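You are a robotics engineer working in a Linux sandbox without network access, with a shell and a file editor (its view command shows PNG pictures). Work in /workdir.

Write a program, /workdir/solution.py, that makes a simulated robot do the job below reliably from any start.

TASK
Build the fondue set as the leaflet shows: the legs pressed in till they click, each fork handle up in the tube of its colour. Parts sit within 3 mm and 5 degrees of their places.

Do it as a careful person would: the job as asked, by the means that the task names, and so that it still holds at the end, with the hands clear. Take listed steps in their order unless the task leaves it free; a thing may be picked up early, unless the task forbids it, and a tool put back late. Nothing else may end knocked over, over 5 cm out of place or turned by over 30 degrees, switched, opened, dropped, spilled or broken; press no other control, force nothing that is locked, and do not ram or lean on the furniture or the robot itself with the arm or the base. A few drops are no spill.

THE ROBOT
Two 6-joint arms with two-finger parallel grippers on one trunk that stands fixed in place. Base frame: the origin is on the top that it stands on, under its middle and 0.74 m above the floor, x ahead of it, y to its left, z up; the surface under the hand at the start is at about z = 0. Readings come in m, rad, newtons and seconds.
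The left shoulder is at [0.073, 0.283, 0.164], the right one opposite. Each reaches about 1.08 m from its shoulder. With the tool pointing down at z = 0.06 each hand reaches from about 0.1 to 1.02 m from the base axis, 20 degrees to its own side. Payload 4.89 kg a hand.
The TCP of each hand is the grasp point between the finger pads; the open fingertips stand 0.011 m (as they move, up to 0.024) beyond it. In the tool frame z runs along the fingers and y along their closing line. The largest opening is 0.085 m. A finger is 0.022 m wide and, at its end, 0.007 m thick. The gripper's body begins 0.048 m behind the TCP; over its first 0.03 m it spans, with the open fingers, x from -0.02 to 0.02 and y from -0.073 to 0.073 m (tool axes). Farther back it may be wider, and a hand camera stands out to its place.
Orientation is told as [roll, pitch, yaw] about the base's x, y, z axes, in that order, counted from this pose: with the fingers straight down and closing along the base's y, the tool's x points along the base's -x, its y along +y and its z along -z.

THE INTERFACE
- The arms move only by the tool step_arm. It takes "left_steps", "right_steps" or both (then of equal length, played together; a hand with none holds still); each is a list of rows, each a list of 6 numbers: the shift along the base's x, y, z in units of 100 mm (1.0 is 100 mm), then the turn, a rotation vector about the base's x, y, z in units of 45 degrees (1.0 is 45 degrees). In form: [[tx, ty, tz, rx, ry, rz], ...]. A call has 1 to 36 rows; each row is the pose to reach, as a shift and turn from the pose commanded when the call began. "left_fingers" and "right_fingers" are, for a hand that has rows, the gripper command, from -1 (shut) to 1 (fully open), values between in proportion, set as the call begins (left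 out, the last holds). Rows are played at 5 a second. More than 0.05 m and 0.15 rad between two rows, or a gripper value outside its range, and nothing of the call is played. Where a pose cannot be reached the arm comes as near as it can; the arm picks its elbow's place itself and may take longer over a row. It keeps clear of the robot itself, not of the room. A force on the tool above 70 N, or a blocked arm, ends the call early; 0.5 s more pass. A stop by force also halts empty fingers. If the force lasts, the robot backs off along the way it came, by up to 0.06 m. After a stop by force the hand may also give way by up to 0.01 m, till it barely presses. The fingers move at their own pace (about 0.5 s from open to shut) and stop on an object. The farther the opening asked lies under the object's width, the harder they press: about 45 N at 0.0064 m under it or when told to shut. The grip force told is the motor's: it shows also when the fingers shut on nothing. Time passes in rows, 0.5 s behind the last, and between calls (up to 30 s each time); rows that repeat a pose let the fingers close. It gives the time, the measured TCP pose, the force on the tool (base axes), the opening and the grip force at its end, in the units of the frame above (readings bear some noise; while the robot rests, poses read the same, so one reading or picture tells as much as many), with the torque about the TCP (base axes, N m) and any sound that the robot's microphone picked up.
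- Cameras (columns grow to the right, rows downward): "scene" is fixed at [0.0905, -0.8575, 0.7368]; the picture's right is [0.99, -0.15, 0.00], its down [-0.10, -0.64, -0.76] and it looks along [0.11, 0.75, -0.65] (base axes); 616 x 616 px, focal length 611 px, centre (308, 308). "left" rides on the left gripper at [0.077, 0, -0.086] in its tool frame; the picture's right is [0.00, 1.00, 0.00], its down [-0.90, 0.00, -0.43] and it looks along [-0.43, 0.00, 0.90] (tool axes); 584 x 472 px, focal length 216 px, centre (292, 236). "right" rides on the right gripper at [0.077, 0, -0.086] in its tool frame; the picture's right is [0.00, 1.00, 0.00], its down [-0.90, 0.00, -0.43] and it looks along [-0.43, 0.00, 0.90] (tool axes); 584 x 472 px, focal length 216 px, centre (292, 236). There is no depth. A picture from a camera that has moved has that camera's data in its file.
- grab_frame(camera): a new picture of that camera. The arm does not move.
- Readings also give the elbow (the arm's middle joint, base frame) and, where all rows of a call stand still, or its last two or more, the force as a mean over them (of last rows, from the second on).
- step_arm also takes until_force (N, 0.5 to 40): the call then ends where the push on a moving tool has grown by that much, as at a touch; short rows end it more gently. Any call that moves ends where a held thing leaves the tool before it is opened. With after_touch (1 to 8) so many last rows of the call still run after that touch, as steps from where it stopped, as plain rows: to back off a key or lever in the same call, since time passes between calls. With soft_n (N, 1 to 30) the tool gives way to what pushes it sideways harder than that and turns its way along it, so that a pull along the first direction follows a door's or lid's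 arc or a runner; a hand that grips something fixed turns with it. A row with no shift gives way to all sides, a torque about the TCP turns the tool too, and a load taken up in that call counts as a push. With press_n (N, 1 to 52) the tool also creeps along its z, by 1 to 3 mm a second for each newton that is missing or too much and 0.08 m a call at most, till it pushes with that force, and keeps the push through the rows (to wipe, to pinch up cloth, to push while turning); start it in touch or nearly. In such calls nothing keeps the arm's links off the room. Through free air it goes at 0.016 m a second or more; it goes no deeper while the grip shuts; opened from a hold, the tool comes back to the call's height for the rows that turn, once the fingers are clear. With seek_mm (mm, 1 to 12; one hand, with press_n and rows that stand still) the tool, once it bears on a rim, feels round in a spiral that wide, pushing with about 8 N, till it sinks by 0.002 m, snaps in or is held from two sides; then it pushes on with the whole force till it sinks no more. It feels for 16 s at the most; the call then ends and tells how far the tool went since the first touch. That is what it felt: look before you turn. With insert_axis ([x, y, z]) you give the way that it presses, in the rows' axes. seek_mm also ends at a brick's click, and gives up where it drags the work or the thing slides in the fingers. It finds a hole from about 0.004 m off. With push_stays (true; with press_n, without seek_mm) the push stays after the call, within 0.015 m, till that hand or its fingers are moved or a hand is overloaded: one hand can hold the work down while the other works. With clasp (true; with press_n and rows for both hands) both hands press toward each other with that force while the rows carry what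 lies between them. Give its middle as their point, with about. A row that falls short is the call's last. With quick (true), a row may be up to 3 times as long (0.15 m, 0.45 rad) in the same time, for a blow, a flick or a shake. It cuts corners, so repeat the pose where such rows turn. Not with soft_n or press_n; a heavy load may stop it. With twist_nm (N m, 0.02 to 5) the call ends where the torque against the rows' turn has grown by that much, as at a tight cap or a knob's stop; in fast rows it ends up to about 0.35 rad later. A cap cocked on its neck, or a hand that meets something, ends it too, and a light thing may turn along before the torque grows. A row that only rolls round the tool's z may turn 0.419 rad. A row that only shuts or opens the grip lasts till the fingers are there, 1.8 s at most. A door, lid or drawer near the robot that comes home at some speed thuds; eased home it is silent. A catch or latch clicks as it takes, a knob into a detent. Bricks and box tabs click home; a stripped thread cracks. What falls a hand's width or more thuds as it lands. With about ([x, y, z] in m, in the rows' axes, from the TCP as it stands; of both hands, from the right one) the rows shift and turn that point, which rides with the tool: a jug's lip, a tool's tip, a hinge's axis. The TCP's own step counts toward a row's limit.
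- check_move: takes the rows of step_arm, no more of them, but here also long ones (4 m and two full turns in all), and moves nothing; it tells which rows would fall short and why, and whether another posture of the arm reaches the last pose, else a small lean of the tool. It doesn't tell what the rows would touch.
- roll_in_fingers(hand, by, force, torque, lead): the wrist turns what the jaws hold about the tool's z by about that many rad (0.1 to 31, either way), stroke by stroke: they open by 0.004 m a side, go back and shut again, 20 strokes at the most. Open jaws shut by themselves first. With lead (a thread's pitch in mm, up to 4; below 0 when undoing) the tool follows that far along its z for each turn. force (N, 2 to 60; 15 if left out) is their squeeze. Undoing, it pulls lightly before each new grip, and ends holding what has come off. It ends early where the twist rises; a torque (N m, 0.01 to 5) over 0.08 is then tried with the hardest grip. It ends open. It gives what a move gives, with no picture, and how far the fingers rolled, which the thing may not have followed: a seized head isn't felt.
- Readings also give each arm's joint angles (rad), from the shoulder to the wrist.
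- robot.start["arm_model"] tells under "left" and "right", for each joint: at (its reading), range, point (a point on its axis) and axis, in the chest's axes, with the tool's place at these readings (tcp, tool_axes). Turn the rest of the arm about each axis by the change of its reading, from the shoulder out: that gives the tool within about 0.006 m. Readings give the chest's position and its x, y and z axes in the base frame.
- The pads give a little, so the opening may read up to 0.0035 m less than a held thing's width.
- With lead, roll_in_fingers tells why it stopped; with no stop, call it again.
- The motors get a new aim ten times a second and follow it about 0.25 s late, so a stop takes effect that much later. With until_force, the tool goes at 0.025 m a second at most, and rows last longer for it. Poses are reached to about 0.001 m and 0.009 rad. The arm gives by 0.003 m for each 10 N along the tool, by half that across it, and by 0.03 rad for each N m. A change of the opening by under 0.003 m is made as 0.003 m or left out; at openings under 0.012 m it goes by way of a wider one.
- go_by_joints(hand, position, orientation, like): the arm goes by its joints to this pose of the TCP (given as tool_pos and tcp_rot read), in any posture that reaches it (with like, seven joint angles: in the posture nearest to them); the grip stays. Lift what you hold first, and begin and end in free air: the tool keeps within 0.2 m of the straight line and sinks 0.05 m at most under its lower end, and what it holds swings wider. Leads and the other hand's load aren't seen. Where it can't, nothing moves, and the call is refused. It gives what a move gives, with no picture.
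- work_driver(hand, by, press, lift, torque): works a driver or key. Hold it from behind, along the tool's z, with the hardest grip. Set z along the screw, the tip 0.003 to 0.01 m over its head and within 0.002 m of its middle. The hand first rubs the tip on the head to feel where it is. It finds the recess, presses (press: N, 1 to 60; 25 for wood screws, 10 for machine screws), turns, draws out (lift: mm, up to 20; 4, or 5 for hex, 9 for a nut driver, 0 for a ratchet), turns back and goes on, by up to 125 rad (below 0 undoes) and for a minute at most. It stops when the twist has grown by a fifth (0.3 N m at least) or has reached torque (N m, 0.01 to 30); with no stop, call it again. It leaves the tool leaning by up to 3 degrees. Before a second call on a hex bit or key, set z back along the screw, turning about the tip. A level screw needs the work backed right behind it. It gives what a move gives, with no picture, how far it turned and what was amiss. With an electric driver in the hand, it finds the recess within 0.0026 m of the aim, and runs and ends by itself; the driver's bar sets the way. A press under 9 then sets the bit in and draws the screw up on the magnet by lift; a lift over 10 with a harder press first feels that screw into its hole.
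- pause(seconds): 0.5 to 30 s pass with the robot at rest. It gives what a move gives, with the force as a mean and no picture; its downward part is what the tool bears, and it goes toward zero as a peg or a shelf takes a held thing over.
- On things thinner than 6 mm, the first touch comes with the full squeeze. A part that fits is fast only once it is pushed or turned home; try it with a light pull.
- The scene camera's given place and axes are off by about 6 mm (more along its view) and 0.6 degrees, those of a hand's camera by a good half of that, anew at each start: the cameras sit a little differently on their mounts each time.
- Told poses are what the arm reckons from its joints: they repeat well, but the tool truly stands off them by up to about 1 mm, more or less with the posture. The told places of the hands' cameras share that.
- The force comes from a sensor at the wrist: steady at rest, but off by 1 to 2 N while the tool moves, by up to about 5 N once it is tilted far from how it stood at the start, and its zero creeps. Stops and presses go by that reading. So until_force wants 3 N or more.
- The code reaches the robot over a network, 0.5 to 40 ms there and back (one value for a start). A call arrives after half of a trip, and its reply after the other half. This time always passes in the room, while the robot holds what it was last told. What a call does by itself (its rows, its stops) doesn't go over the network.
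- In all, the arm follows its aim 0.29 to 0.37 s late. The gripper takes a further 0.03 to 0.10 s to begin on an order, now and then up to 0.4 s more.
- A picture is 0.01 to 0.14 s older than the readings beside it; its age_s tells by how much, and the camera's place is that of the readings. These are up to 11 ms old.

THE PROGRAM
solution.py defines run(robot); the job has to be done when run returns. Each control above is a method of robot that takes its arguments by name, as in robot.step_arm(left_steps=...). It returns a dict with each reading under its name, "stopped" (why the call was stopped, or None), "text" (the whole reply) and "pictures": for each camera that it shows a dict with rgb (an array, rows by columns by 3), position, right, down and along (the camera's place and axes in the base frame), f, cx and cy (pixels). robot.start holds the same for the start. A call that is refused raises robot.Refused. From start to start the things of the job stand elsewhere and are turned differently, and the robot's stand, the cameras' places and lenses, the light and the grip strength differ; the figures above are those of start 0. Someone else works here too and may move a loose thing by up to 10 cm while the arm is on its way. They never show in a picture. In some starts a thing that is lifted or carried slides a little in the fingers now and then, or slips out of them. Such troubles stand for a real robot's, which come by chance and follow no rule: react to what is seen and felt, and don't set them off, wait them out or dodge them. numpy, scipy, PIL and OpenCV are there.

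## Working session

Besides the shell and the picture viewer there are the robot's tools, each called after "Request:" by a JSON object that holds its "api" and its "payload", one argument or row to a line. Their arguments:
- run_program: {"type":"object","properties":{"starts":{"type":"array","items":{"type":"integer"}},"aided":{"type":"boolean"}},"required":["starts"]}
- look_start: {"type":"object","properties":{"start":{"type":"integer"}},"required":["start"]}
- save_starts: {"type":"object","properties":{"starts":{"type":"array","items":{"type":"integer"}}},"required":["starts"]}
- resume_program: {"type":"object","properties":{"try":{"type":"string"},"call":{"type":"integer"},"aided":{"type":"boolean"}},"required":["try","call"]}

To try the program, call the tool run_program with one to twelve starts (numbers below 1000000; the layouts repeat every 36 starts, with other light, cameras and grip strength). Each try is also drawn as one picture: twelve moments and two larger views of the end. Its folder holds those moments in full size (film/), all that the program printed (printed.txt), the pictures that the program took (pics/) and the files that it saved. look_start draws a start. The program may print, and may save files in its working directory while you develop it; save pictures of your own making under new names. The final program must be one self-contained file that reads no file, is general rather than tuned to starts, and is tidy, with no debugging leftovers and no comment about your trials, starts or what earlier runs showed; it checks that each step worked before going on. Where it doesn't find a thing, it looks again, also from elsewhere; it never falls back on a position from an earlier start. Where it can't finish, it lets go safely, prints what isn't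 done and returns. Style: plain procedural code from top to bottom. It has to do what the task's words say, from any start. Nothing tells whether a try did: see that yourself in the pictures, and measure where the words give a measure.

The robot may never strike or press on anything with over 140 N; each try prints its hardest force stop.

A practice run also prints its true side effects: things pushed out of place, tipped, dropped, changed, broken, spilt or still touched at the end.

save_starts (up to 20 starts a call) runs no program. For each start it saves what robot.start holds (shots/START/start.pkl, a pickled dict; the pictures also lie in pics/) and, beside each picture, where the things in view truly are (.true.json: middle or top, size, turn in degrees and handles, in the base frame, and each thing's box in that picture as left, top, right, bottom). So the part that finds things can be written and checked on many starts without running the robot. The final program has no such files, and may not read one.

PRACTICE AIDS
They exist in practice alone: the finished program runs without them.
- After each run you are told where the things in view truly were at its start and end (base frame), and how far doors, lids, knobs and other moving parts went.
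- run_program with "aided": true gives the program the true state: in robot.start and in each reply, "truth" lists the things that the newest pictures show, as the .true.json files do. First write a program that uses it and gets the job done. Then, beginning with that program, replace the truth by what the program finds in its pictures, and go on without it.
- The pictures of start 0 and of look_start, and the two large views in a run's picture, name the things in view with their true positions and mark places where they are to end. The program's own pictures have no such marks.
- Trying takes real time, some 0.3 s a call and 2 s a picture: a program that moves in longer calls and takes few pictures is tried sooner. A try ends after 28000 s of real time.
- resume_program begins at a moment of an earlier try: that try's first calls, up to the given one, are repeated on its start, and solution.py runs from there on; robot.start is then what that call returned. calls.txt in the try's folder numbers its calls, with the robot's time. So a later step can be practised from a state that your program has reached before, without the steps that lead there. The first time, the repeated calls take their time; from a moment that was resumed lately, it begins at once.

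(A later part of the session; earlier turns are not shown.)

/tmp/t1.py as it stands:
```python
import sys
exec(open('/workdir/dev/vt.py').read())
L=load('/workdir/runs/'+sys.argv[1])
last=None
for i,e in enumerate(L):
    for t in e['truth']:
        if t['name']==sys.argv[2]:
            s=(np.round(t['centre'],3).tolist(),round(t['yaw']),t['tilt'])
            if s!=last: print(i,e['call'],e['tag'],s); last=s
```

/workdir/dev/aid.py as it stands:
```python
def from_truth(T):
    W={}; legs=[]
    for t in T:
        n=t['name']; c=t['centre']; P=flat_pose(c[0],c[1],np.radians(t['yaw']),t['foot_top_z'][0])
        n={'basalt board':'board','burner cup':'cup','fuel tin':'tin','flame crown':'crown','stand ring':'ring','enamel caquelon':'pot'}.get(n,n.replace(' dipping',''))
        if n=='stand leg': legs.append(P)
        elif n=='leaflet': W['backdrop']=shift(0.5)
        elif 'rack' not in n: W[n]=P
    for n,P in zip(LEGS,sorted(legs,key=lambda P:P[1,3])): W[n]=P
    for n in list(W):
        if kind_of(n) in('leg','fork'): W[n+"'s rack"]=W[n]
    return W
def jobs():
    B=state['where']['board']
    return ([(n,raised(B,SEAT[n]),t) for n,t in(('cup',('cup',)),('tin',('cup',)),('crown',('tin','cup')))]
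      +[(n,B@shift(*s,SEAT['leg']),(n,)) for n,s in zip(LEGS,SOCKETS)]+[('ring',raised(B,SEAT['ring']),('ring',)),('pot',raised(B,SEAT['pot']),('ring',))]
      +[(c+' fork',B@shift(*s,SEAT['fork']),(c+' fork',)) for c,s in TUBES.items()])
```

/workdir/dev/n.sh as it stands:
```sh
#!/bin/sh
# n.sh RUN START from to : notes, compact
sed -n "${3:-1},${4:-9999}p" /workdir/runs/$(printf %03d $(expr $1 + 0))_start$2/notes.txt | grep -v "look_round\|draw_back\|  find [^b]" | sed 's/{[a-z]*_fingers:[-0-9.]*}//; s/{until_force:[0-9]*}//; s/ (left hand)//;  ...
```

```bash
cd /workdir; python3 dev/s.py 40 | cut -c1-700; python3 /tmp/t1.py 040_start409 "flame crown"; grep -n "crown" runs/040_start409/notes.txt | cut -c1-200 | head -40
```

```text
400 n=539 t=889.9 cpu 70.02 S@1 r|cup:l|tin:l|cro:l|fir:l|thi:l|sec:l12|rin:l|pot:r|yel:l tt|gre:l ttttt|blu:l t|blu:r|red:l|yel:r|pot:l|gre:l|blu:l tt|blu:r tt|blu:l t|blu:r ttttt|blu:l t|blu:r t|red:r|yel:r|pot:l|gre:l|blu:r|red:l 
    FINAL cup 0.0/0 tin 1.0/0 cro 0.0/0 rin 1.0/0 caq 1.4/0/y-1 gre 0.8/0 blu 0.7/1 yel 1.4/0 red 0.8/0 The fondue set is built.
401 n=880 t=1483.4 cpu 91.23 S@1 r|cup:l|tin:r|cro:l|fir:r|thi:l12|sec:l12|rin:l|pot:r|yel:l t|yel:r t|yel:l t|yel:r t|yel:l t|yel:r tt|yel:l t|yel:r t|yel:l err2.9,-1.6@478 t|yel:r t|yel:l t|yel:r t|yel:l tt|yel:r t|yel:l t|blu:l tttt|blu:r|gre:l12 t|gre:l|red:l ttttttttttttttt|yel:r|blu:l t|blu:r t|blu:l tt|blu:r tt|blu:l t|blu:r t|blu:l t|blu:r t|blu:l t|blu:r|pot:l|gre:l|red:l|yel:l|blu:r|pot:l|gre:l|red:l 
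    FINAL cup 0.0/0 tin 0.0/0 cro 1.0/0 rin 0.0/0 caq 1.4/0/y-1 gre 0.4/0 blu 1.9/1 yel 1.2/0 red 1.2/0 tub 1097.5/0 sto 1089.1/0 cov 1229.4/0 The fondue set is built.
402 n=516 t=891.7 cpu 59.26 S@1 r|cup:r|tin:r|cro:r12|sec:r|fir:r|thi:r|rin:l|pot:r|red:l t|red:r t|blu:l t|blu:r|gre:l tt|gre:r tt|gre:l tt|gre:r tt|gre:l t|yel:l tt|yel:r t|yel:l ttt|red:l|pot:r|blu:r|gre:r|yel:r 
    FINAL cup 1.0/0 tin 1.0/0 cro 1.0/0 rin 0.0/0 caq 1.0/0/y0 gre 1.4/0 blu 1.7/0 yel 1.9/0 red 0.8/0 The fondue set is built.
404 n=557 t=998.9 cpu 86.23 S@1 r|cup:r SLIP@46 FAIL@38 S@51 r i0.70|cup:l|tin:r|cro:l|fir:r|sec:r|thi:r|rin:l|pot:r|gre:l t|gre:r t|gre:l|red:l|yel:l t|yel:r t|yel:l ttt|yel:r t|yel:l tttt|yel:r t|blu:l t|blu:r tt|blu:l t|blu:r t|blu:l|gre:l|red:l|pot:l|yel:l|blu:r 
    FINAL cup 0.0/0 tin 1.0/0 rin 1.0/0 caq 0.0/0/y0 gre 1.0/0 blu 1.0/0 yel 0.0/0 red 1.4/0 cro 0.0/0 The fondue set is built.
405 n=399 t=744.4 cpu 49.25 S@1 r|cup:r none@45 FAIL@41 S@50 r|cup:l|tin:l|cro:r12|sec:l|thi:r|fir:r|rin:l|pot:r|red:l|blu:l t|blu:r t|blu:l|gre:l t|gre:r t|yel:l t|yel:r|red:l|blu:r|pot:l|gre:r|yel:l 
    FINAL cup 0.0/0 tin 0.0/0 cro 0.0/0 rin 1.0/0 caq 1.4/0/y-1 gre 1.1/0 blu 1.2/0 yel 1.6/0 red 0.7/0 The fondue set is built.
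406 n=675 t=1429.0 cpu 679.1 S@1 r|cup:l|tin:l none@72 FAIL@68 S@77 r|tin:r|cro:l|fir:l|thi:r|sec:r|rin:l|pot:r|yel:l|gre:l24 err3.3,3.6@348 err3.4,3.9@351 seek@367 err43.3,60.9@385 t|gre:l none@391 none@393 FAIL@389 S@396 r i0.17 i0.01 i0.17 r i0.22 i0.35 r r|blu:l12|red:l tttt|red:r t|red:l tttttttttttttt S@872 r i0.16 i0.08 r r r S@924 Traceback (most recent call last):@925 
    FINAL cup 0.0/0 tin 1.0/0 cro 1.4/0 rin 0.0/0 caq 0.0/0/y2 gre 77.8/90 blu 1.0/0 yel 1.0/0 red 2.0/0 EXCEPTION RuntimeError('cap')
407 n=758 t=1242.1 cpu 78.96 S@1 r|cup:r12|tin:r|cro:l|fir:r|thi:r|sec:r|rin:l|pot:r|yel:l tt|yel:r t|yel:l t|yel:r t|yel:l t|yel:r tt|yel:l tt|yel:r t|yel:l tt|yel:r t|yel:l t|yel:r t|gre:l t|gre:r tttt|blu:l tt|blu:r t|blu:l t|blu:r t|blu:l t|blu:r t|blu:l t|blu:r tt|red:l t|red:r tt|red:l t|red:r t|red:l t|yel:r|pot:l|gre:l|blu:r|red:r 
    FINAL cup 1.4/0 tin 0.0/0 cro 0.0/0 rin 0.0/0 caq 0.0/0/y0 gre 0.4/0 blu 1.9/0 yel 0.7/0 red 0.7/1 The fondue set is built.
408 n=444 t=746.7 cpu 52.35 S@1 r|cup:r|tin:r|cro:r|thi:r|sec:l24|fir:r|rin:l|pot:l|blu:l ttt|blu:r t|blu:l t|blu:r t|blu:l|yel:l tttttt|red:l t|red:r|gre:l12|blu:r|yel:l|red:r|pot:r|gre:r 
    FINAL cup 1.0/0 tin 1.0/0 cro 1.4/0 rin 1.0/0 caq 0.0/0/y0 gre 1.4/0 blu 0.9/0 yel 0.7/0 red 1.5/1 The fondue set is built.
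409 n=190 t=469.4 cpu 31.73 S@1 r|cup:r|tin:r12|cro:l12 none@107 FAIL@103 S@112 r|cro:l short@143 FAIL@140 short@153 FAIL@150 short@163 FAIL@160 short@173 short@184 FAIL@181 short@194 FAIL@191 short@204 short@215 FAIL@212 short@225 FAIL@222 short@235 short@246 FAIL@243 
    FINAL cup 1.4/0 tin 1.0/0 cro 320.4/0 rin 301.6/0 caq 327.1/0/y-35 gre 589.3/0 blu 351.8/0 yel 368.5/0 red 518.6/0  first leg, second leg, third leg, ring, pot, red fork, green fork, blue fork, yellow fork
410 n=497 t=863.2 cpu 58.18 S@1 r|cup:l|tin:r|cro:l|sec:r|thi:r12|fir:l24|rin:l|pot:l|red:l t|red:r tt|red:l tt|red:r t|red:l|gre:l t|gre:r tt|gre:l tt|gre:r t|gre:l|blu:l t|yel:l tttt|red:r|gre:r|pot:r|blu:l|yel:l 
    FINAL cup 0.0/0 tin 1.0/0 cro 1.4/0 rin 1.0/0 caq 0.0/0/y-1 gre 1.4/0 blu 1.4/0 yel 1.8/1 red 0.8/0 The fondue set is built.
411 n=524 t=846.0 cpu 60.41 S@1 r|cup:l|tin:l|cro:l|fir:r|sec:r|thi:r|rin:r|pot:r|gre:l t|yel:l t|yel:r tttttt|red:l t|red:r ttt|red:l|blu:l t|blu:r ttttttt|gre:r|yel:r|red:l|pot:r|blu:r 
    FINAL cup 0.0/0 tin 1.4/0 cro 2.2/0 rin 0.0/0 caq 1.0/0/y0 gre 1.6/0 blu 1.6/0 yel 1.4/0 red 2.9/1 The fondue set is built.
412 n=581 t=944.9 cpu 65.09 S@1 r|cup:l|tin:r12|cro:r|fir:l|sec:r|thi:l|rin:r|pot:r|gre:l t|gre:r|red:l tt|red:r tttt|red:l tt|yel:l t|yel:r ttttttttttt|blu:l t|blu:r tt|gre:r|red:l|pot:l|yel:r|blu:l 
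    FINAL cup 1.0/0 cro 0.0/0 rin 0.0/0 caq 1.0/0/y0 gre 0.9/0 blu 1.3/1 yel 0.3/0 red 0.3/0 tin 0.0/0 The fondue set is built.
0 4 look_round:1468  ([0.136, -0.308, 0.009], -141, 0)
25 78 grip:1648 crown ([0.183, -0.363, 0.009], -145, 0)
1:>>> survey [[pot ring tin crown cup red fork green fork blue fork yellow fork first leg second leg third leg]]
14:  find crown [0.6595 <134.1 -309.0 0.0 y0.0 l0.0>]
103:>>> install [crown left <0.0 0.0 24.6 y60.0 l168.0> None]
104:  locate crown v24 score 0.64 <136.1 -308.3 0.0 y0.0 l0.0> ERR 0.1 -0.3 -0.5 tilt 0
107:  locate crown v25 None
110:  grip [crown left <0.0 0.0 24.6 y60.0 l168.0> v24] -> None  
112:>>> survey [[crown]]
125:  find crown [0.6797 <182.9 -364.8 0.0 y0.0 l0.0>]
140:>>> install [crown left <0.0 0.0 22.8 y-15.0 l180.0> None]
141:  locate crown v32 score 0.83 <183.6 -362.7 0.0 y0.0 l0.0> ERR 0.6 0.3 -0.5 tilt 0
144:  locate crown v33 score 0.72 <183.7 -362.7 0.0 y0.0 l0.0> ERR 0.7 0.3 -0.5 tilt 0
147:  grip [crown left <0.0 0.0 22.8 y-15.0 l180.0> v32] -> None  
150:>>> install [crown left <0.0 0.0 22.8 y60.0 l180.0> None]
151:  locate crown v34 score 0.80 <183.5 -363.2 0.0 y0.0 l0.0> ERR 0.5 -0.2 -0.5 tilt 0
154:  locate crown v35 score 0.69 <183.7 -363.0 0.0 y0.0 l0.0> ERR 0.7 -0.0 -0.5 tilt 0
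157:  grip [crown left <0.0 0.0 22.8 y60.0 l180.0> v34] -> None  
160:>>> install [crown left <0.0 0.0 22.8 y-15.0 l180.0> None]
161:  locate crown v36 score 0.85 <183.6 -362.6 0.0 y0.0 l0.0> ERR 0.6 0.4 -0.5 tilt 0
164:  locate crown v37 score 0.69 <183.8 -362.6 0.0 y0.0 l0.0> ERR 0.8 0.4 -0.5 tilt 0
167:  grip [crown left <0.0 0.0 22.8 y-15.0 l180.0> v36] -> None  
181:>>> install [crown left <0.0 0.0 22.8 y60.0 l180.0> None]
182:  locate crown v38 score 0.80 <183.7 -363.2 0.0 y0.0 l0.0> ERR 0.7 -0.2 -0.5 tilt 0
185:  locate crown v39 score 0.64 <184.0 -363.0 0.0 y0.0 l0.0> ERR 1.0 -0.0 -0.5 tilt 0
188:  grip [crown left <0.0 0.0 22.8 y60.0 l180.0> v38] -> None  
191:>>> install [crown left <0.0 0.0 22.8 y-15.0 l180.0> None]
192:  locate crown v40 score 0.84 <183.9 -362.8 0.0 y0.0 l0.0> ERR 0.9 0.2 -0.5 tilt 0
195:  locate crown v41 score 0.70 <183.9 -362.7 0.0 y0.0 l0.0> ERR 0.9 0.3 -0.5 tilt 0
198:  grip [crown left <0.0 0.0 22.8 y-15.0 l180.0> v40] -> None  
212:>>> install [crown left <0.0 0.0 22.8 y60.0 l180.0> None]
213:  locate crown v42 score 0.81 <183.5 -363.1 0.0 y0.0 l0.0> ERR 0.5 -0.1 -0.5 tilt 0
216:  locate crown v43 score 0.64 <183.8 -363.2 0.0 y0.0 l0.0> ERR 0.8 -0.2 -0.5 tilt 0
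219:  grip [crown left <0.0 0.0 22.8 y60.0 l180.0> v42] -> None  
222:>>> install [crown left <0.0 0.0 22.8 y-15.0 l180.0> None]
223:  locate crown v44 score 0.85 <183.4 -362.6 0.0 y0.0 l0.0> ERR 0.4 0.4 -0.5 tilt 0
226:  locate crown v45 score 0.68 <184.1 -362.9 0.0 y0.0 l0.0> ERR 1.1 0.1 -0.5 tilt 0
229:  grip [crown left <0.0 0.0 22.8 y-15.0 l180.0> v44] -> None  
243:>>> install [crown left <0.0 0.0 22.8 y-15.0 l180.0> None]
244:  locate crown v46 score 0.83 <183.8 -363.0 0.0 y0.0 l0.0> ERR 0.8 0.0 -0.5 tilt 0
247:  locate crown v47 score 0.71 <183.8 -362.6 0.0 y0.0 l0.0> ERR 0.8 0.4 -0.5 tilt 0
250:  grip [crown left <0.0 0.0 22.8 y-15.0 l180.0> v46] -> None  
```

```bash
cd /workdir; cat dev/src/54_find.py
```

```text
# ---------------------------------------------------------------- finding the things

TABLE = ((-0.06, -0.78), (0.62, 0.78))
BACK_OF_TABLE = ((0.42, -0.4), (0.64, 0.4))
NEARBY = grid(*square(0.01), 0.0025)
CLOSE_BY = grid(*square(0.001), 0.001)
LEANS = np.radians(np.arange(-3, 3.1, 0.75))
PERIOD = {"board": 2 * np.pi, "ring": 2 * np.pi / 3, "pot": np.pi}
# How well an outline has to show, from afar and from close by; plain shapes are easily mistaken.
LEAST_RATING = {"board": 0.24, "cup": 0.42, "tin": 0.18, "crown": 0.24,
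                "leg": 0.6, "ring": 0.45, "pot": 0.2, "fork": 0.36, "leaflet": 0.33}
LEAST_SCORE = {"board": 0.17, "cup": 0.33, "tin": 0.27, "crown": 0.27,
               "leg": 0.45, "ring": 0.4, "pot": 0.24, "fork": 0.27}
GOOD_RATING = {kind: least + 0.08 for kind, least in LEAST_RATING.items()}


def plain_outline(name):
    """The outline that a part has however it is turned."""
    plain = {"ring": "round ring", "pot": "round pot", "leg": "racked leg", "fork": name.replace("fork", "handle")}
    return plain.get(kind_of(name), name)


def full_outline(name, pose, racked=False):
    prefix = "lying " if name in RODS + DRUMS and lying(pose) else "racked " if racked else ""
    return prefix + (name if name in FORKS else kind_of(name))


def variants_of(kind):
    """The turns and leans, about a standing thing's plain outline, that it may have."""
    if kind == "fork":
        return [shift(z=0.16) @ turn("x", a) @ turn("y", b) @ shift(z=-0.16) for a in LEANS for b in LEANS]
    if kind in PERIOD:
        return [turn("z", yaw) for yaw in np.arange(-0.5, 0.5, 0.04 / PERIOD[kind]) * PERIOD[kind]]
    return [np.eye(4)]


def best_variant(pose, variants, merit):
    return max((pose @ variant for variant in variants), key=merit)


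def rating(views, outline, pose, offsets=NEARBY, unseen=0.0):
    """How well the outline shows near the pose; near views count more, and where none shows it, it rates as unseen."""
    scores, shares = np.array([(score.max(), share.mean()) for score, share in
                               (agreement(view, OUTLINES[outline], pose, offsets) for view in views)]).T
    distances = np.array([np.linalg.norm(view["told"][:3, 3] - pose[:3, 3]) for view in views])
    weights = (shares * 0.5 / np.maximum(distances, 0.3)) ** 2
    return (scores @ weights + 0.3 * unseen) / (weights.sum() + 0.3)


def distinct(found):
    """The finds, each a rating and a pose, with the best first and none of them twice."""
    kept = []
    for find in sorted(found, key=lambda find: -find[0]):
        if all(apart(find[1], other[1]) > 0.015 for other in kept):
            kept.append(find)
    return kept


def sightings(views, outline, origin, area=TABLE):
    """Where on the table the outline may be, posed like the origin, as (rating, pose, view), the likeliest first."""
    found, key = [], (outline, origin.tobytes())
    for view in views:
        if key not in view["spots"]:
            view["spots"][key] = search(view, OUTLINES[outline], origin, *area, 0.004)
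        found += [(rating(views, outline, pose), pose, view) for pose in view["spots"][key]]
    return distinct(found)


def refine(name, views, outline, pose, reaches=(4, 3, 2, 1.5, 1.5)):
    """Fits a standing thing to the pictures."""
    kind = kind_of(name)
    lean = {"leg": 0.008, "fork": 0.02}.get(kind, 0.0)
    return fit(views, OUTLINES[outline], pose, [0.004, 0.004, 0, lean, lean, 0.04 * (kind in PERIOD)], reaches=reaches)


def refine_fallen(name, views, outline, pose, slack, reaches=(4, 3, 2, 1.5, 1.5)):
    """Fits a part to the pictures with its height and slope left free."""
    slacks = slack * np.array([1, 1, 1, 12, 12, 12 * (name in PERIOD)])
    return fit(views, OUTLINES[outline], pose, slacks, pose @ shift(z=BULK[kind_of(name)]), reaches)


def settle_fallen(name, views, pose):
    """The rating and pose of a fallen part that is roughly at this pose, whichever way round it lies."""
    kind, bulk = kind_of(name), shift(z=BULK[kind_of(name)])
    flip = bulk @ turn("x", np.pi) @ inverse(bulk)
    outline = plain_outline(name) if name in PERIOD else full_outline(name, pose)
    pose = refine_fallen(name, views, outline, pose, 0.01, (8, 6, 5, 4, 3, 2))
    if name in DRUMS:
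        pose = max(pose, pose @ flip, key=lambda pose: rating(views, name + " face", pose, CLOSE_BY, unseen=0.2))
    else:
        variants = [np.eye(4), flip] if name in RODS and lying(pose) else variants_of(kind)
        pose = best_variant(pose, variants, lambda pose: rating(views, full_outline(name, pose), pose, CLOSE_BY))
    pose = refine_fallen(name, views, full_outline(name, pose), pose, 0.004, (2, 2, 1.5))
    return rating(views, full_outline(name, pose), pose, CLOSE_BY) * is_possible(name, pose), pose


def find_board(views):
    """The board's rating and pose, starting from its collar and from each of its tubes."""
    known, options = state["where"].get("board"), []
    if known is not None:
        clear = [without_parts(view) for view in views]
        options = [(rating(clear, "board", known, unseen=GOOD_RATING["board"]), known)]
        if options[0][0] >= GOOD_RATING["board"]:
            return options[0]
        pose = refine("board", clear, "board", known, (8, 6, 4, 3, 2, 1.5))
        options.append((rating(clear, "board", pose), pose))
    for outline, spot in [("collar", (0, 0))] + [(colour + " tube", spot) for colour, spot in TUBES.items()]:
        for _, pose, view in sightings(views, outline, shift())[:2]:
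            poses = [pose @ variant @ shift(-spot[0], -spot[1]) for variant in variants_of("board")]
            pose = max(poses, key=lambda pose: agreement(view, OUTLINES["board"], pose, NEARBY[::10] / 3)[0].max())
            clear = [without_parts(view, pose) for view in views]
            pose = refine("board", clear, "board", pose)
            options.append((rating(clear, "board", pose), pose))
    return max(options, key=lambda option: option[0])


def doubt(name, pose):
    """What is taken off a rating at a place where a close look has found nothing."""
    return 0.1 * sum(apart(pose, missed) < 0.03 for missed in state["missed"][name])


def find_part(name, views, taken):
    """The rating and pose of a loose part that is where it was, or stands clear of the blocks that are taken."""
    kind, known, racked = kind_of(name), state["where"].get(name), name in RODS

    def is_free(pose):
        return block_gaps(np.array([[*pose[:2, 3], 0, 0]]), taken) > 0.7 * SIZE[kind][0]

    options = [(0.0, None)]
    if known is not None and (name in state["fallen"] or is_free(known)):
        options = [(rating(views, full_outline(name, known, in_rack(name)), known, unseen=GOOD_RATING[kind]), known)]
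    if options[0][0] >= GOOD_RATING[kind]:
        return options[0]
    for score, pose, _ in sightings(views, plain_outline(name), shift(z=RACK_FLOOR * racked)):
        if len(options) < 4 and is_free(pose):
            pose = refine(name, views, plain_outline(name), pose, (3, 2, 2)) if not racked else pose
            if kind in PERIOD:
                pose = best_variant(pose, variants_of(kind), lambda pose: rating(views, kind, pose, NEARBY))
            score = np.sqrt(max(score, 0) * max(rating(views, full_outline(name, pose, racked), pose), 0))
            options.append((score - doubt(name, pose), pose))
    return max(options, key=lambda option: option[0])


def is_possible(name, pose):
    """Whether a fallen part can be there: it isn't sunk in the table, and it isn't a tube or another rod."""
    where, kind = state["where"], kind_of(name)
    others = [block for rod in RODS if rod in where and rod != name for block in blocks_of(rod, where[rod])]
    foot, bulk, top = apply(pose, [[0, 0, 0], [0, 0, BULK[kind]], [0, 0, SIZE[kind][1]]])
    room = block_gaps(np.array([[*bulk, 0]]), blocks_of("board", where["board"]) + others)
    return min(foot[2], top[2]) > -0.012 and (name not in RODS or room > 0.003)


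def on_side(kind, level):
    """The ways, up to half a turn, in which a part can lie on its side at this height."""
    return [flat_pose(0, 0, yaw, level + SIZE[kind][0]) @ turn("y", np.pi / 2) @ shift(z=-BULK[kind])
            for yaw in np.radians(np.arange(0, 180, 10))]


def aslant(foot):
    """The ways in which a rod can stand or lean with its foot at this point."""
    return [shift(*foot) @ turn("z", yaw) @ turn("y", lean)
            for lean, count in ((0, 1), (0.25, 6), (0.5, 12), (0.8, 16), (1.15, 20))
            for yaw in np.arange(count) * 2 * np.pi / count]


def landings_of(name):
    """The ways in which a part that has slipped may have landed, as (outline, pose, area of its level shifts)."""
    kind, slip = kind_of(name), state["slipped"][kind_of(name)]
    if name in RODS:
        poses = [(pose, TABLE) for pose in on_side(kind, 0.007)]
        poses += [(pose, square(0.14)) for pose in aslant([*slip[:2, 3], BOARD_TOP])]
        if "pot" in state["aboard"]:
            pot = state["where"]["pot"]
            poses += [(pose, square(0.056)) for pose in aslant(apply(pot, [0, 0, POT_FLOOR]))]
            poses += [(pot @ pose, square(0.08)) for pose in on_side(kind, SIZE["pot"][1])]
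        return [((name if name in FORKS else kind) + " bar", pose, area) for pose, area in poses]
    landings = [(plain_outline(name), shift(z=level), TABLE) for level in np.arange(0.0, 0.12, 0.02)]
    if name in DRUMS:
        on_top = shift(z=SIZE[kind][1] + 0.007) @ turn("x", np.pi)
        landings += [("lying " + name, pose, TABLE) for pose in on_side(kind, 0.007)[::2] + [on_top]]
    return landings


def find_fallen(name, views):
    """Where a part that has slipped may be, even aslant on other things, as (rating, pose), the likeliest first."""
    def merit(score, pose):
        return score - doubt(name, pose) - 0.4 * max(apart(pose, state["slipped"][kind_of(name)]) - 0.3, 0), pose

    found = [merit(score, pose) for landing in landings_of(name) for score, pose, _ in sightings(views, *landing)]
    options = []
    for _, pose in sorted(found, key=lambda sighting: -sighting[0]):
        if len(options) < 30 and is_possible(name, pose):
            options.append(merit(*settle_fallen(name, views, pose)))
    return distinct(options)


def set_board(pose):
    state["where"]["board"] = pose
    state["where"].update({name: pose @ on_board for name, on_board in state["aboard"].items()})


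def forget(name):
    state["where"].pop(name, None)
    state["aboard"].pop(name, None)
    state["fallen"].discard(name)


def push_back(blocks):
    """The backdrop keeps the hands off the leaflet, which stands behind everything that has been seen on the table."""
    far = max(x + abs(np.cos(yaw)) * length + abs(np.sin(yaw)) * width + rounding
              for x, _, yaw, length, width, rounding, _ in blocks)
    state["where"]["backdrop"] = shift(max(far, state["where"].get("backdrop", shift())[0, 3]))


def find_leaflet(views):
    """Notes just where the leaflet stands, so that a hand can fetch a part that has fallen close to it."""
    score, pose, _ = distinct([find for yaw in np.radians(np.arange(-12, 13, 2))
                               for find in sightings(views, "leaflet", turn("z", yaw), BACK_OF_TABLE)])[0]
    if score > LEAST_RATING["leaflet"]:
        state["where"]["leaflet"], state["where"]["backdrop"] = pose, shift(pose[0, 3] + 0.1)


def dropped_into_place(name, views):
    """Whether a rod that has slipped stands in its socket or tube after all."""
    if name not in RODS or name in state["where"] or kind_of(name) not in state["slipped"]:
        return False
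    pose = target_of(name)
    return rating(views, full_outline(name, pose, name in LEGS), pose) - doubt(name, pose) > LEAST_RATING[kind_of(name)]


def find_things(views):
    """Notes where the board and the loose parts are, forgets those that are gone, and gives those not seen well."""
    where, doubtful = state["where"], []
    score, pose = find_board(views)
    if score >= LEAST_RATING["board"]:
        set_board(pose)
    if "board" not in where:
        return doubtful
    taken = blocks_of("board", where["board"])
    for name in sorted(PARTS, key=lambda name: name in LEGS and name not in where):
        if dropped_into_place(name, views):
            note_aboard(name, target_of(name))
        if name in state["aboard"]:
            continue
        score, pose = find_part(name, views, np.array(taken))
        # What has slipped may have landed any way up, a leg even on its foot, so a new place needs a closer look.
        landed = kind_of(name) in state["slipped"] and pose is not where.get(name)
        if landed or score < GOOD_RATING[kind_of(name)]:
            doubtful.append(name)
        found = score >= LEAST_RATING[kind_of(name)] and not (landed and name in LEGS)
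        if not found or pose is not where.get(name):
            forget(name)
        if found and name not in state["fallen"]:
            if name in RODS and name not in where:
                where[name + "'s rack"] = pose
            where[name] = pose
            taken += blocks_of(name, pose)
    push_back(taken)
    return doubtful


def without_parts(view, board=None, load=None):
    """The view without the parts on the board and the carried one, for a clear look at the board."""
    board = state["where"]["board"] if board is None else board
    parts = [(name, board @ on_board) for name, on_board in state["aboard"].items()] + ([load] if load else [])
    return masked(view, [part_shape(name, pose) for name, pose in parts])


def score_of(view, outline, pose):
    return agreement(view, OUTLINES[outline], pose)[0][0]


def upright(pose, pivot=0.0):
    """The pose of a leaning part once it is set upright about the point of its axis at this height."""
    return flat_pose(*apply(pose, [0, 0, pivot])[:2], yaw_of(pose), pose[2, 3])


def in_rack(name):
    rack, pose = state["where"].get(name + "'s rack"), state["where"].get(name)
    if rack is None or pose is None or lying(pose):
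        return False
    return np.linalg.norm(rack[:3, 3] - pose[:3, 3]) < 0.02


def stance(name, pose):
    """The pose in which a part is gripped: a fallen one as it lies, any other upright."""
    if lying(pose) and not upside_down(pose):
        return pose @ turn("z", np.arctan2(-pose[2, 1], -pose[2, 0]))
    return pose if name in state["fallen"] else upright(pose, 0.018 * in_rack(name))


def locate(name, views, guess, span=0.014, any_turn=False):
    """The pose of a part that is near the guess, from close views, the nearest last; None if it isn't there."""
    kind, view, outline = kind_of(name), views[-1], full_outline(name, guess, in_rack(name))
    if name == "pot" and not any_turn:
        # From the grasp the handles are hardly in view, so the turn stays as it was seen from above.
        outline = "round pot"
    if name in RODS and name in state["aboard"]:
        return locate_top(name, view, guess)
    if name in state["fallen"]:
        pose = refine_fallen(name, views, outline, guess, 0.0005)
    elif name in RODS and len(views) > 1:
        pose = refine(name, views, outline, guess)
    else:
        views = [view]
        pose = search(view, OUTLINES[plain_outline(name)], upright(guess), *square(span), 0.001)[0]
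        if kind in PERIOD:
            pose = refine(name, views, plain_outline(name), pose)
        if any_turn or name in FORKS:
            pose = best_variant(pose, variants_of(kind),
                                lambda pose: agreement(view, OUTLINES[outline], pose, NEARBY[::10] / 10)[0].max())
        pose = refine(name, views, outline, pose)
    if name in RODS and lean_of(pose) < 0.015:
        # So slight a lean can't last: the rod stands flat on its foot.
        pose = upright(pose, SIZE[kind][1] / 2)
        pose = fit(views, OUTLINES[outline], pose, [0.002, 0.002, 0, 0, 0, 0], reaches=(4, 2, 1.5))
    return pose if score_of(view, outline, pose) > LEAST_SCORE[kind] else None


def locate_top(name, view, guess):
    """The pose of a leg or fork whose foot is held where the guess has it; None if its top isn't seen."""
    outline, guess, height = full_outline(name, guess, name in LEGS), upright(guess), SIZE[kind_of(name)][1]
    foot, tops = shift(*guess[:3, 3]), grid(*square(0.08), 0.0025)
    tops = tops[np.linalg.norm(tops, axis=1) < 0.08]
    scores, _ = agreement(view, OUTLINES[outline], guess, height * tops, OUTLINES[outline][:, 2] / height)
    x, y, _ = tops[scores.argmax()]
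    pose = foot @ small_pose([0, 0, 0, -y, x, 0]) @ inverse(foot) @ guess
    pose = fit([view], OUTLINES[outline], pose, [0.0001, 0.0001, 0, 0.01, 0.01, 0], foot, (2, 2, 1.5, 1.5))
    return pose if score_of(view, outline, pose) > LEAST_SCORE[kind_of(name)] else None


def locate_board(view, load=None):
    """Corrects the board's pose from a close view; tells whether it was where it had been."""
    view, outline = without_parts(view, load=load), OUTLINES["board"]
    pose = search(view, outline, state["where"]["board"], *square(0.006), 0.001)[0]
    share = agreement(view, outline, pose)[1][0]
    pose = fit([view], outline, pose, [0.002, 0.002, 0, 0, 0, 0.006 if share > 0.4 else 0.001])
    if score_of(view, "board", pose) < LEAST_SCORE["board"] * min(1, 2 * share):
        return False
    set_board(pose)
    return True


def held_pose(name, view, tool, in_tool):
    """Where the part is in the fingers now; it may have slid or swung between the pads."""
    outline, before, by_rim = state["held outline"], tool @ in_tool, name in ("ring", "pot")
    score = agreement(view, outline, before)[0][0]
    if name in RODS and score > 0.2:
        # Seen nearly end on, a rod suits many poses, so it counts as slid only if it hardly shows where it was.
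        return in_tool
    pivot = flat_pose(*tool[:2, 3], np.arctan2(-tool[0, 1], tool[1, 1]), tool[2, 3])
    slides = 0.00075 * np.stack(np.meshgrid(np.arange(-8, 9), [0], np.arange(-20, 5)), -1).reshape(-1, 3)
    slides, options = slides @ pivot[:3, :3].T, []
    for swing in np.radians(np.arange(-5, 6)):
        pose = pivot @ turn("y", swing) @ inverse(pivot) @ before
        scores = agreement(view, outline, pose, slides)[0] - 12 * np.linalg.norm(slides, axis=1) - 2 * abs(swing)
        options.append((scores.max(), shift(*slides[scores.argmax()]) @ pose))
    slack = [0.002, 0.0003, 0.002, 0.03 if by_rim else 0.002, 0.012, 0.015 * by_rim]
    pose = max(options, key=lambda option: option[0])[1]
    pose = fit([view], outline, pose, slack, pivot, (2, 2, 1.5) if name in RODS else (4, 3, 2, 1.5))
    gain = agreement(view, outline, pose)[0][0] - score
    return inverse(tool) @ pose if gain > (0.2 if name in RODS else 0.06) else in_tool
```

```bash
cd /workdir; W=220 sh dev/n.sh 40 409 100 172; grep -n "" runs/040_start409/calls.txt | sed -n 95,112p | cut -c1-250
```

```text
#72 attempt:1859 r t=169.5 p=[-0.1263 -0.2424 0.5] F=[0.2 1.4 0.3] g=0.064  
#73 attempt:1859 l t=173.7 p=[0.3942 -0.1252 0.3593] F=[-0.6 0.4 0.2] g=0.0704  
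#74 attempt:1859 l t=177.8 p=[0.134 -0.3094 0.1049] F=[-0.3 0.1 0.6] g=0.0704  
>>> install [crown left <0.0 0.0 24.6 y60.0 l168.0> None]
locate crown v24 score 0.64 <136.1 -308.3 0.0 y0.0 l0.0> ERR 0.1 -0.3 -0.5
#76 grip:1644 l t=178.9 p=[0.1362 -0.308 0.0944] F=[-0.7 0.2 0.8] g=0.0704  
#77 grip:1645 l t=182.8 p=[0.136 -0.3086 0.025] F=[-0.9 -0.2 0.3] g=0.0704  
locate crown v25 None
#79 let_go:1603 l t=184.5 p=[0.136 -0.3086 0.0251] F=[-0.7 -0.3 0.7] g=0.0704  
#80 rise:501 l t=186.2 p=[0.136 -0.3081 0.0946] F=[-1.0 0.1 -0.2] g=0.0704  
grip [crown left <0.0 0.0 24.6 y60.0 l168.0> v24] -> None  
<<< install  -> False  
>>> survey [[crown]]
find board [0.6787 <256.8 -51.8 0.0 y89.7 l0.0>]
find blue fork [0.7146 <308.0 400.0 8.0 y0.0 l0.0>]
find_things [[v26 v27 v28 v29 v30 v31]] -> []  
<<< survey  -> None  (1.9s)
#96 attempt:1859 r t=229.5 p=[-0.1662 -0.2965 0.5] F=[0.1 0.7 0.4] g=0.0851  
#97 attempt:1859 l t=234.4 p=[0.5239 0.3019 0.3602] F=[-0.1 0.5 0.2] g=0.0704  
#98 attempt:1859 l t=239.3 p=[0.5038 0.0541 0.3606] F=[0.7 -0.1 0.4] g=0.0704  
#99 attempt:1859 l t=244.3 p=[0.338 -0.192 0.3599] F=[-0.2 0.0 1.1] g=0.0704  
#100 attempt:1859 l t=249.0 p=[0.1827 -0.3648 0.1021] F=[-0.4 0.0 0.7] g=0.0704  
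>>> install [crown left <0.0 0.0 22.8 y-15.0 l180.0> None]
locate crown v32 score 0.83 <183.6 -362.7 0.0 y0.0 l0.0> ERR 0.6 0.3 -0.5
#102 grip:1644 l t=250.1 p=[0.1838 -0.363 0.0933] F=[-0.1 0.5 1.0] g=0.0704  
#103 grip:1645 l t=253.0 p=[0.1833 -0.3628 0.0468] F=[-0.2 -0.1 0.9] g=0.0704  ["left hand out of reach approached as far as the arm can: row 11 (row 11: the arm would meet the robot's body; short by 0.005 m and 0.0 rad)
locate crown v33 score 0.72 <183.7 -362.7 0.0 y0.0 l0.0> ERR 0.7 0.3 -0.5
#105 let_go:1603 l t=254.7 p=[0.1834 -0.3629 0.0469] F=[-0.3 0.0 1.2] g=0.0704  
#106 rise:501 l t=256.5 p=[0.1839 -0.3629 0.1171] F=[0.0 0.5 0.3] g=0.0704  
grip [crown left <0.0 0.0 22.8 y-15.0 l180.0> v32] -> None  
<<< install  -> False  
#107 attempt:1859 l t=259.7 p=[0.184 -0.3619 0.1025] F=[0.0 0.1 0.7] g=0.0704  
>>> install [crown left <0.0 0.0 22.8 y60.0 l180.0> None]
locate crown v34 score 0.80 <183.5 -363.2 0.0 y0.0 l0.0> ERR 0.5 -0.2 -0.5
#109 grip:1644 l t=260.8 p=[0.1829 -0.3634 0.0927] F=[-0.2 0.1 0.6] g=0.0704  
#110 grip:1645 l t=263.5 p=[0.1833 -0.3633 0.0482] F=[-0.1 0.4 1.0] g=0.0704  ["left hand out of reach approached as far as the arm can: row 10 (row 10: the arm would meet the robot's body; short by 0.005 m and 0.0 rad)"
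locate crown v35 score 0.69 <183.7 -363.0 0.0 y0.0 l0.0> ERR 0.7 -0.0 -0.5
#112 let_go:1603 l t=265.2 p=[0.1833 -0.3633 0.0483] F=[-0.1 0.1 1.1] g=0.0704  
#113 rise:501 l t=266.9 p=[0.1833 -0.363 0.1178] F=[-0.1 -0.3 0.2] g=0.0704  
grip [crown left <0.0 0.0 22.8 y60.0 l180.0> v34] -> None  
<<< install  -> False  
#114 attempt:1859 l t=270.2 p=[0.1835 -0.3627 0.1021] F=[0.5 0.5 0.8] g=0.0704  
>>> install [crown left <0.0 0.0 22.8 y-15.0 l180.0> None]
locate crown v36 score 0.85 <183.6 -362.6 0.0 y0.0 l0.0> ERR 0.6 0.4 -0.5
#116 grip:1644 l t=271.3 p=[0.1838 -0.3628 0.0929] F=[0.5 0.3 0.4] g=0.0704  
#117 grip:1645 l t=274.2 p=[0.1835 -0.3626 0.0463] F=[-0.2 0.0 1.1] g=0.0704  ["left hand out of reach approached as far as the arm can: row 11 (row 11: the arm would meet the robot's body; short by 0.005 m and 0.0 rad)"
locate crown v37 score 0.69 <183.8 -362.6 0.0 y0.0 l0.0> ERR 0.8 0.4 -0.5
#119 let_go:1603 l t=275.9 p=[0.1836 -0.3626 0.0465] F=[0.1 0.3 0.8] g=0.0704  
#120 rise:501 l t=277.7 p=[0.1838 -0.3628 0.1166] F=[0.1 -0.3 0.5] g=0.0704  
grip [crown left <0.0 0.0 22.8 y-15.0 l180.0> v36] -> None  
<<< install  -> False  
#121 attempt:1859 l t=282.1 p=[0.437 -0.0795 0.3604] F=[0.0 0.3 0.4] g=0.0704  
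#122 attempt:1859 l t=286.2 p=[0.4387 0.4837 0.3599] F=[0.2 0.2 0.6] g=0.0704  
#123 attempt:1859 r t=290.5 p=[0.0134 -0.2157 0.5] F=[-0.7 0.9 -0.3] g=0.0701  
#124 attempt:1859 r t=294.8 p=[0.1547 -0.2868 0.5003] F=[-1.5 0.5 0.1] g=0.0701  
95:95 223.3 s grab_frame
96:96 229.5 s step_arm
97:97 234.4 s step_arm
98:98 239.3 s step_arm
99:99 244.3 s step_arm
100:100 249.0 s step_arm
101:101 249.0 s grab_frame
102:102 250.1 s step_arm
103:103 253.0 s step_arm
104:104 253.1 s grab_frame
105:105 254.7 s step_arm
106:106 256.5 s step_arm
107:107 259.7 s step_arm
108:108 259.7 s grab_frame
109:109 260.8 s step_arm
110:110 263.5 s step_arm
111:111 263.6 s grab_frame
112:112 265.2 s step_arm
```

```bash
cd /workdir; cat dev/vt.py | head -40; cat dev/pl.py | head -40; cat dev/debug.py | head -120
```

```text
import glob,pickle,sys,time,os
from scipy.optimize import least_squares
src=''.join(open(f).read() for f in sorted(glob.glob('/workdir/dev/src/[1-6]*.py')))
exec(src); exec(open('/workdir/dev/aid.py').read())
np.set_printoptions(precision=2,suppress=True,linewidth=200)
def load(run):
    L=pickle.load(open(run+'/log.pkl','rb'))
    for e in L: e['run']=run
    state['base']={'left':np.array([.06,.42,0]),'right':np.array([.06,-.42,0])}
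    if 'base' in L[0]: state['base']=L[0]['base']; return L
    for e in L[:2]: state['base'][e['hand']]=state['base'][e['hand']]+(e['tool']-skeleton(e['hand'],e['q'][e['hand']])['poses'][0])[:3,3]*[1,1,0]
    return L
def view_of(e):
    p=dict(e['pic']); p['rgb']=cv2.imread(e['run']+'/'+e['file'])[:,:,::-1]; v=make_view(e['hand'],p,e['tool'],e['gap'],e['q']); v['rgb']=p['rgb']; return v
RUNS=sorted(glob.glob('/workdir/runs/00[56]_*'))
def calibrate_run(run,force=False):
    f=run+'/mount.pkl'
    if os.path.exists(f) and not force: state['mount']=pickle.load(open(f,'rb')); return
    L=load(run); state['mount']={h:np.eye(4) for h in HANDS}; B=from_truth(L[0]['truth']+L[1]['truth']+L[4]['truth'])['board']
    for h in HANDS:
        V=[view_of(e) for e in L if e['tag']=='calib' and e['hand']==h]
        if not V: continue
        P=fit(V,OUTLINES['board'],B,[.005,.005,0,0,0,.03],reaches=(8,6,4,3,2,1.5,1.5),mount_slack=.003)
        m=state['mount'][h]
        print(run[-8:],h,len(V),'board',(P-B)[:2,3]*1000,round(np.degrees(wrapped(yaw_of(P)-yaw_of(B))),2),'mount',m[:3,3]*1000,np.degrees(Rotation.from_matrix(m[:3,:3]).as_rotvec()),np.array([agreement(v,OUTLINES['board'],P)[0][0] for v in V]))
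    pickle.dump(state['mount'],open(f,'wb'))
def overlay(v,items,box=None,z=3,mask=False):
    im=np.ascontiguousarray(v['rgb'][:,:,::-1]).copy()
    if mask: M=v['sight']<9; im[M]=im[M]//2+np.array([0,70,0],np.uint8)
    im=cv2.resize(im,None,fx=z,fy=z,interpolation=cv2.INTER_CUBIC); pts=[]
    for o,P in items:
        _,_,px,_,sh=project(v,o,P); pts+=list(px[:,sh].T)
        for q in px[:,sh].T: cv2.circle(im,tuple(int(x) for x in np.round((q+.5)*z-.5)),1,(255,0,255),-1)
    if box:
        c=(np.min(pts,0)+np.max(pts,0))/2*z if pts else np.array([292,236])*z
        return cv2.getRectSubPix(im,box,(float(c[0]),float(c[1])))
    return im
def sheet(T,cols):
    T=list(T)
    while len(T)%cols: T.append(T[0]*0)
"""exec: planning state from the last logged picture of a run"""
import glob,pickle,sys,time
for f in sorted(glob.glob('/workdir/dev/src/*.py')): exec(compile(open(f).read(),f,'exec'))
np.set_printoptions(precision=3,suppress=True,linewidth=200)
def from_log(run,k=-1):
    e=pickle.load(open(f'/workdir/runs/{run}/log.pkl','rb'))[k]; state.clear()
    state.update(base=e['base'],where=dict(e['where']),aboard=dict(e['aboard']),done=set(e["aboard"]),calibrated=set(HANDS),slipped={},fallen=set(e['fallen']),held=(),placings=[],tried={n:[] for n in PARTS},missed={n:[] for n in PARTS},mount=e['mount'])
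    state['aim']={h:skeleton(h,e['q'][h])['poses'][0] for h in HANDS}
    state['reading']={h+'_finger_gap':.085 for h in HANDS}
    return e

# ======== development wrapper (not part of the final program)
import pickle, time as _time, sys as _sys, traceback as _tb
_CAP=int(globals().get("CAP",900)); _CPU=_CAP*.6; _LOG=[]; _OUT=open('notes.txt','w')
def dbg(*a): print(*a,file=_OUT,flush=True)
def _caller(skip=('look','play','_play','straight','follow','set_fingers','take_trip','travel','<genexpr>','<listcomp>','w','step_arm','grab_frame','_caller')):
    f=_sys._getframe(1)
    while f and f.f_code.co_name in skip: f=f.f_back
    return f"{f.f_code.co_name}:{f.f_lineno}"
def _fmt(x):
    if isinstance(x,np.ndarray) and x.shape==(4,4):
        return '<%.1f %.1f %.1f y%.1f l%.1f>'%(*x[:3,3]*1000,np.degrees(yaw_of(x)),np.degrees(lean_of(x)))
    if isinstance(x,np.ndarray): return str(np.round(x,3).tolist()) if x.size<8 else 'arr'
    if isinstance(x,dict): return 'v%s'%x['id'] if 'id' in x else '{'+', '.join(f'{k}:{_fmt(v)}' for k,v in x.items())+'}'
    if isinstance(x,(list,tuple)): return '['+' '.join(_fmt(v) for v in x[:12])+']'
    if isinstance(x,(float,np.floating)): return '%.4g'%x
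    return str(x)
class _Proxy:
    def __init__(s,r): s.r=r; s.start=r.start; s.Refused=r.Refused; s.n=0
    def __getattr__(s,k): return getattr(s.r,k)
    def step_arm(s,**k):
        if s.n>_CAP or _time.process_time()>_CPU: raise RuntimeError('cap')
        try: r=s.r.step_arm(**k)
        except s.Refused as e: dbg('REFUSED',_caller(),e); raise
        s.n+=1; h='left' if 'left_steps' in k else 'right'
        extra=[l[:60] if 'as much as was asked' in l else l for l in r['text'].split('\n') if not l.startswith(('stops so far','time','left_','right_','chest','left joints','right joints'))]
        o={a:b for a,b in k.items() if 'steps' not in a and a!='insert_axis'}
        dbg(f"   #{s.n} {_caller()} {h[0]} t={r['time']} p={r[h+'_tool_pos']} F={r[h+'_contact_force']} g={r[h+'_finger_gap']}",_fmt(o) if o else '',extra or '')
        return r
    def go_by_joints(s,**k):
        try: r=s.r.go_by_joints(**k)
        except s.Refused as e: dbg('REFUSED joints',e); raise
        s.n+=1; dbg('   joints',k['hand'],r['time'],np.round(k['like'],2).tolist(),'->',r[k['hand']+'_joint angles'],r['stopped']); return r
    def grab_frame(s,camera):
        r=s.r.grab_frame(camera=camera); s.n+=1; p=dict(r['pictures'][camera]); f=f"v{len(_LOG):03d}.png"
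        cv2.imwrite(f,p.pop('rgb')[:,:,::-1])
        _LOG.append(dict(file=f,tag=_caller()+' '+str(state.get('doing','')),hand=camera,pic=p,tool=tool_pose(camera),gap=gap_of(camera),truth=r.get('truth',[]),call=s.n,
                         q={h:posture_now(h) for h in HANDS},base=state['base'],mount=dict(state['mount']),where=dict(state['where']),aboard=dict(state['aboard']),held=state.get('held'),fallen=set(state['fallen'])))
        pickle.dump(_LOG,open('log.pkl','wb'))
        return r
_look=look
def look(hand):
    v=_look(hand); v['id']=len(_LOG)-1; return v
def _truth_near(P,name):
    k=kind_of(name); word={'pot':'caquelon'}.get(k,k)
    C=next((c for c in ([t for t in e['truth'] if t['name'].endswith(word) and (k!='fork' or t['name'].split()[0]==name.split()[0])] for e in _LOG[:-7:-1]) if c),[])
    if not C: return ''
    c=apply(P,[0,0,SIZE[k][1]/2 if k in SIZE else .0357]); t=min(C,key=lambda t:np.linalg.norm(t['centre']-c))
    e=(c-t['centre'])*1000; per={'ring':120,'pot':180,'board':360}.get(k)
    return 'ERR %.1f %.1f %.1f'%tuple(e)+(' yaw %.1f'%wrapped(np.degrees(yaw_of(P))-t['yaw'],per) if per else '')+f" tilt {t['tilt']}"
def _trace(name):
    f=globals().get(name)
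    if f is None: return
    def w(*a,**k):
        if name in _OPEN: dbg('>>>',name,_fmt(a))
        if name in ('install',): state['doing']=a[0]
        t0=_time.process_time(); r=f(*a,**k); dt=_time.process_time()-t0
        P=[x for x in (r if isinstance(r,tuple) else (r,)) if isinstance(x,np.ndarray) and x.shape==(4,4)]
        N=[x for x in a if isinstance(x,str) and x not in HANDS]
        dbg('<<<' if name in _OPEN else ' ',name,'' if name in _OPEN else _fmt(a),'->',_fmt(r),_truth_near(P[0],N[0]) if P and N and name in _ERR else '','(%.1fs)'%dt if dt>1 else '')
        return r
    globals()[name]=w
_OPEN=('install','survey','calibrate')
_ERR=()
for _n in _OPEN+_ERR+('find_things','choose_stopover','lower','grip','lift_out','put','press_home','check_place'): _trace(_n)
_hp=held_pose
def held_pose(name,view,tool,in_tool):
    r=_hp(name,view,tool,in_tool); o=state['held outline']
    dbg('  held_pose',name,_fmt(view),'score %.2f -> %.2f'%(agreement(view,o,tool@in_tool)[0][0],agreement(view,o,tool@r)[0][0]),'' if r is in_tool else 'SLID '+_fmt(((tool@r)[:3,3]-(tool@in_tool)[:3,3])*1000),_fmt(tool@r),_truth_near(tool@r,name)); return r
_lb=locate_board
def locate_board(view,load=None):
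    r=_lb(view,load); B=state['where']['board']; a=agreement(without_parts(view,load=load),OUTLINES['board'],B)
    dbg('  board',_fmt(view),r,'score %.2f share %.2f'%(a[0][0],a[1][0]),_truth_near(B,'board')); return r
_lo=locate
def locate(name,views,*a,**k):
    P=_lo(name,views,*a,**k); view=views[-1]
    dbg('  locate',name,_fmt(view),None if P is None else 'score %.2f '%score_of(view,full_outline(name,P,in_rack(name)),P)+_fmt(P)+' '+_truth_near(P,name)); return P
_lt=locate_top
def locate_top(name,view,*a):
    P=_lt(name,view,*a)
    if name not in state['aboard'] or _sys._getframe(1).f_code.co_name=='grip': dbg('  top',name,_fmt(view),None if P is None else 'score %.2f '%score_of(view,full_outline(name,P,name in LEGS),P)+_fmt(P)+' '+_truth_near(P,name))
    return P
_fp=find_part
def find_part(name,*a):
    r=_fp(name,*a); dbg('  find',name,_fmt(r)); return r
_ff=find_fallen
def find_fallen(name,*a):
    t0=_time.process_time(); r=_ff(name,*a); dbg('  fallen',name,_fmt(r[:3]),_truth_near(r[0][1],name),'(%.1fs)'%(_time.process_time()-t0)); return r
_sf=settle_fallen
def settle_fallen(name,*a):
    r=_sf(name,*a)
    if _sys._getframe(1).f_code.co_name=='trace_fallen': dbg('  inspected',name,_fmt(r),_truth_near(r[1],name))
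    return r
_fb=find_board
def find_board(*a):
    r=_fb(*a); dbg('  find board',_fmt(r)); return r
def _final(robot):
    T={}
    for e in _LOG:
        for t in e['truth']:
            if t['name']!='stand leg': T[t['name']]=t
    if 'basalt board' not in T: return
    b=T['basalt board']; B=inverse(flat_pose(*b['centre'][:2],np.radians(b['yaw']))); out=[]
    for n,t in T.items():
        if 'rack' in n or n in('leaflet','basalt board'): continue
        c=n.split()[0]; p=apply(B,t['centre'])[:2]-TUBES.get(c,(0,0))
        out.append('%s %.1f/%d'%(n.split()[-1 if c not in TUBES else 0][:3],np.linalg.norm(p)*1000,t['tilt'])+('/y%d'%wrapped(t['yaw']-b['yaw'],180) if c=='enamel' else ''))
    dbg('FINAL',*out)
_run=run
def run(robot):
    try: _run(_Proxy(robot))
    except Exception as e: dbg(_tb.format_exc()); print('EXCEPTION',repr(e))
    finally:
        if state.get('robot') is not None: _final(robot)
        dbg('cpu',_time.process_time(),_fmt(state.get('where')))
```

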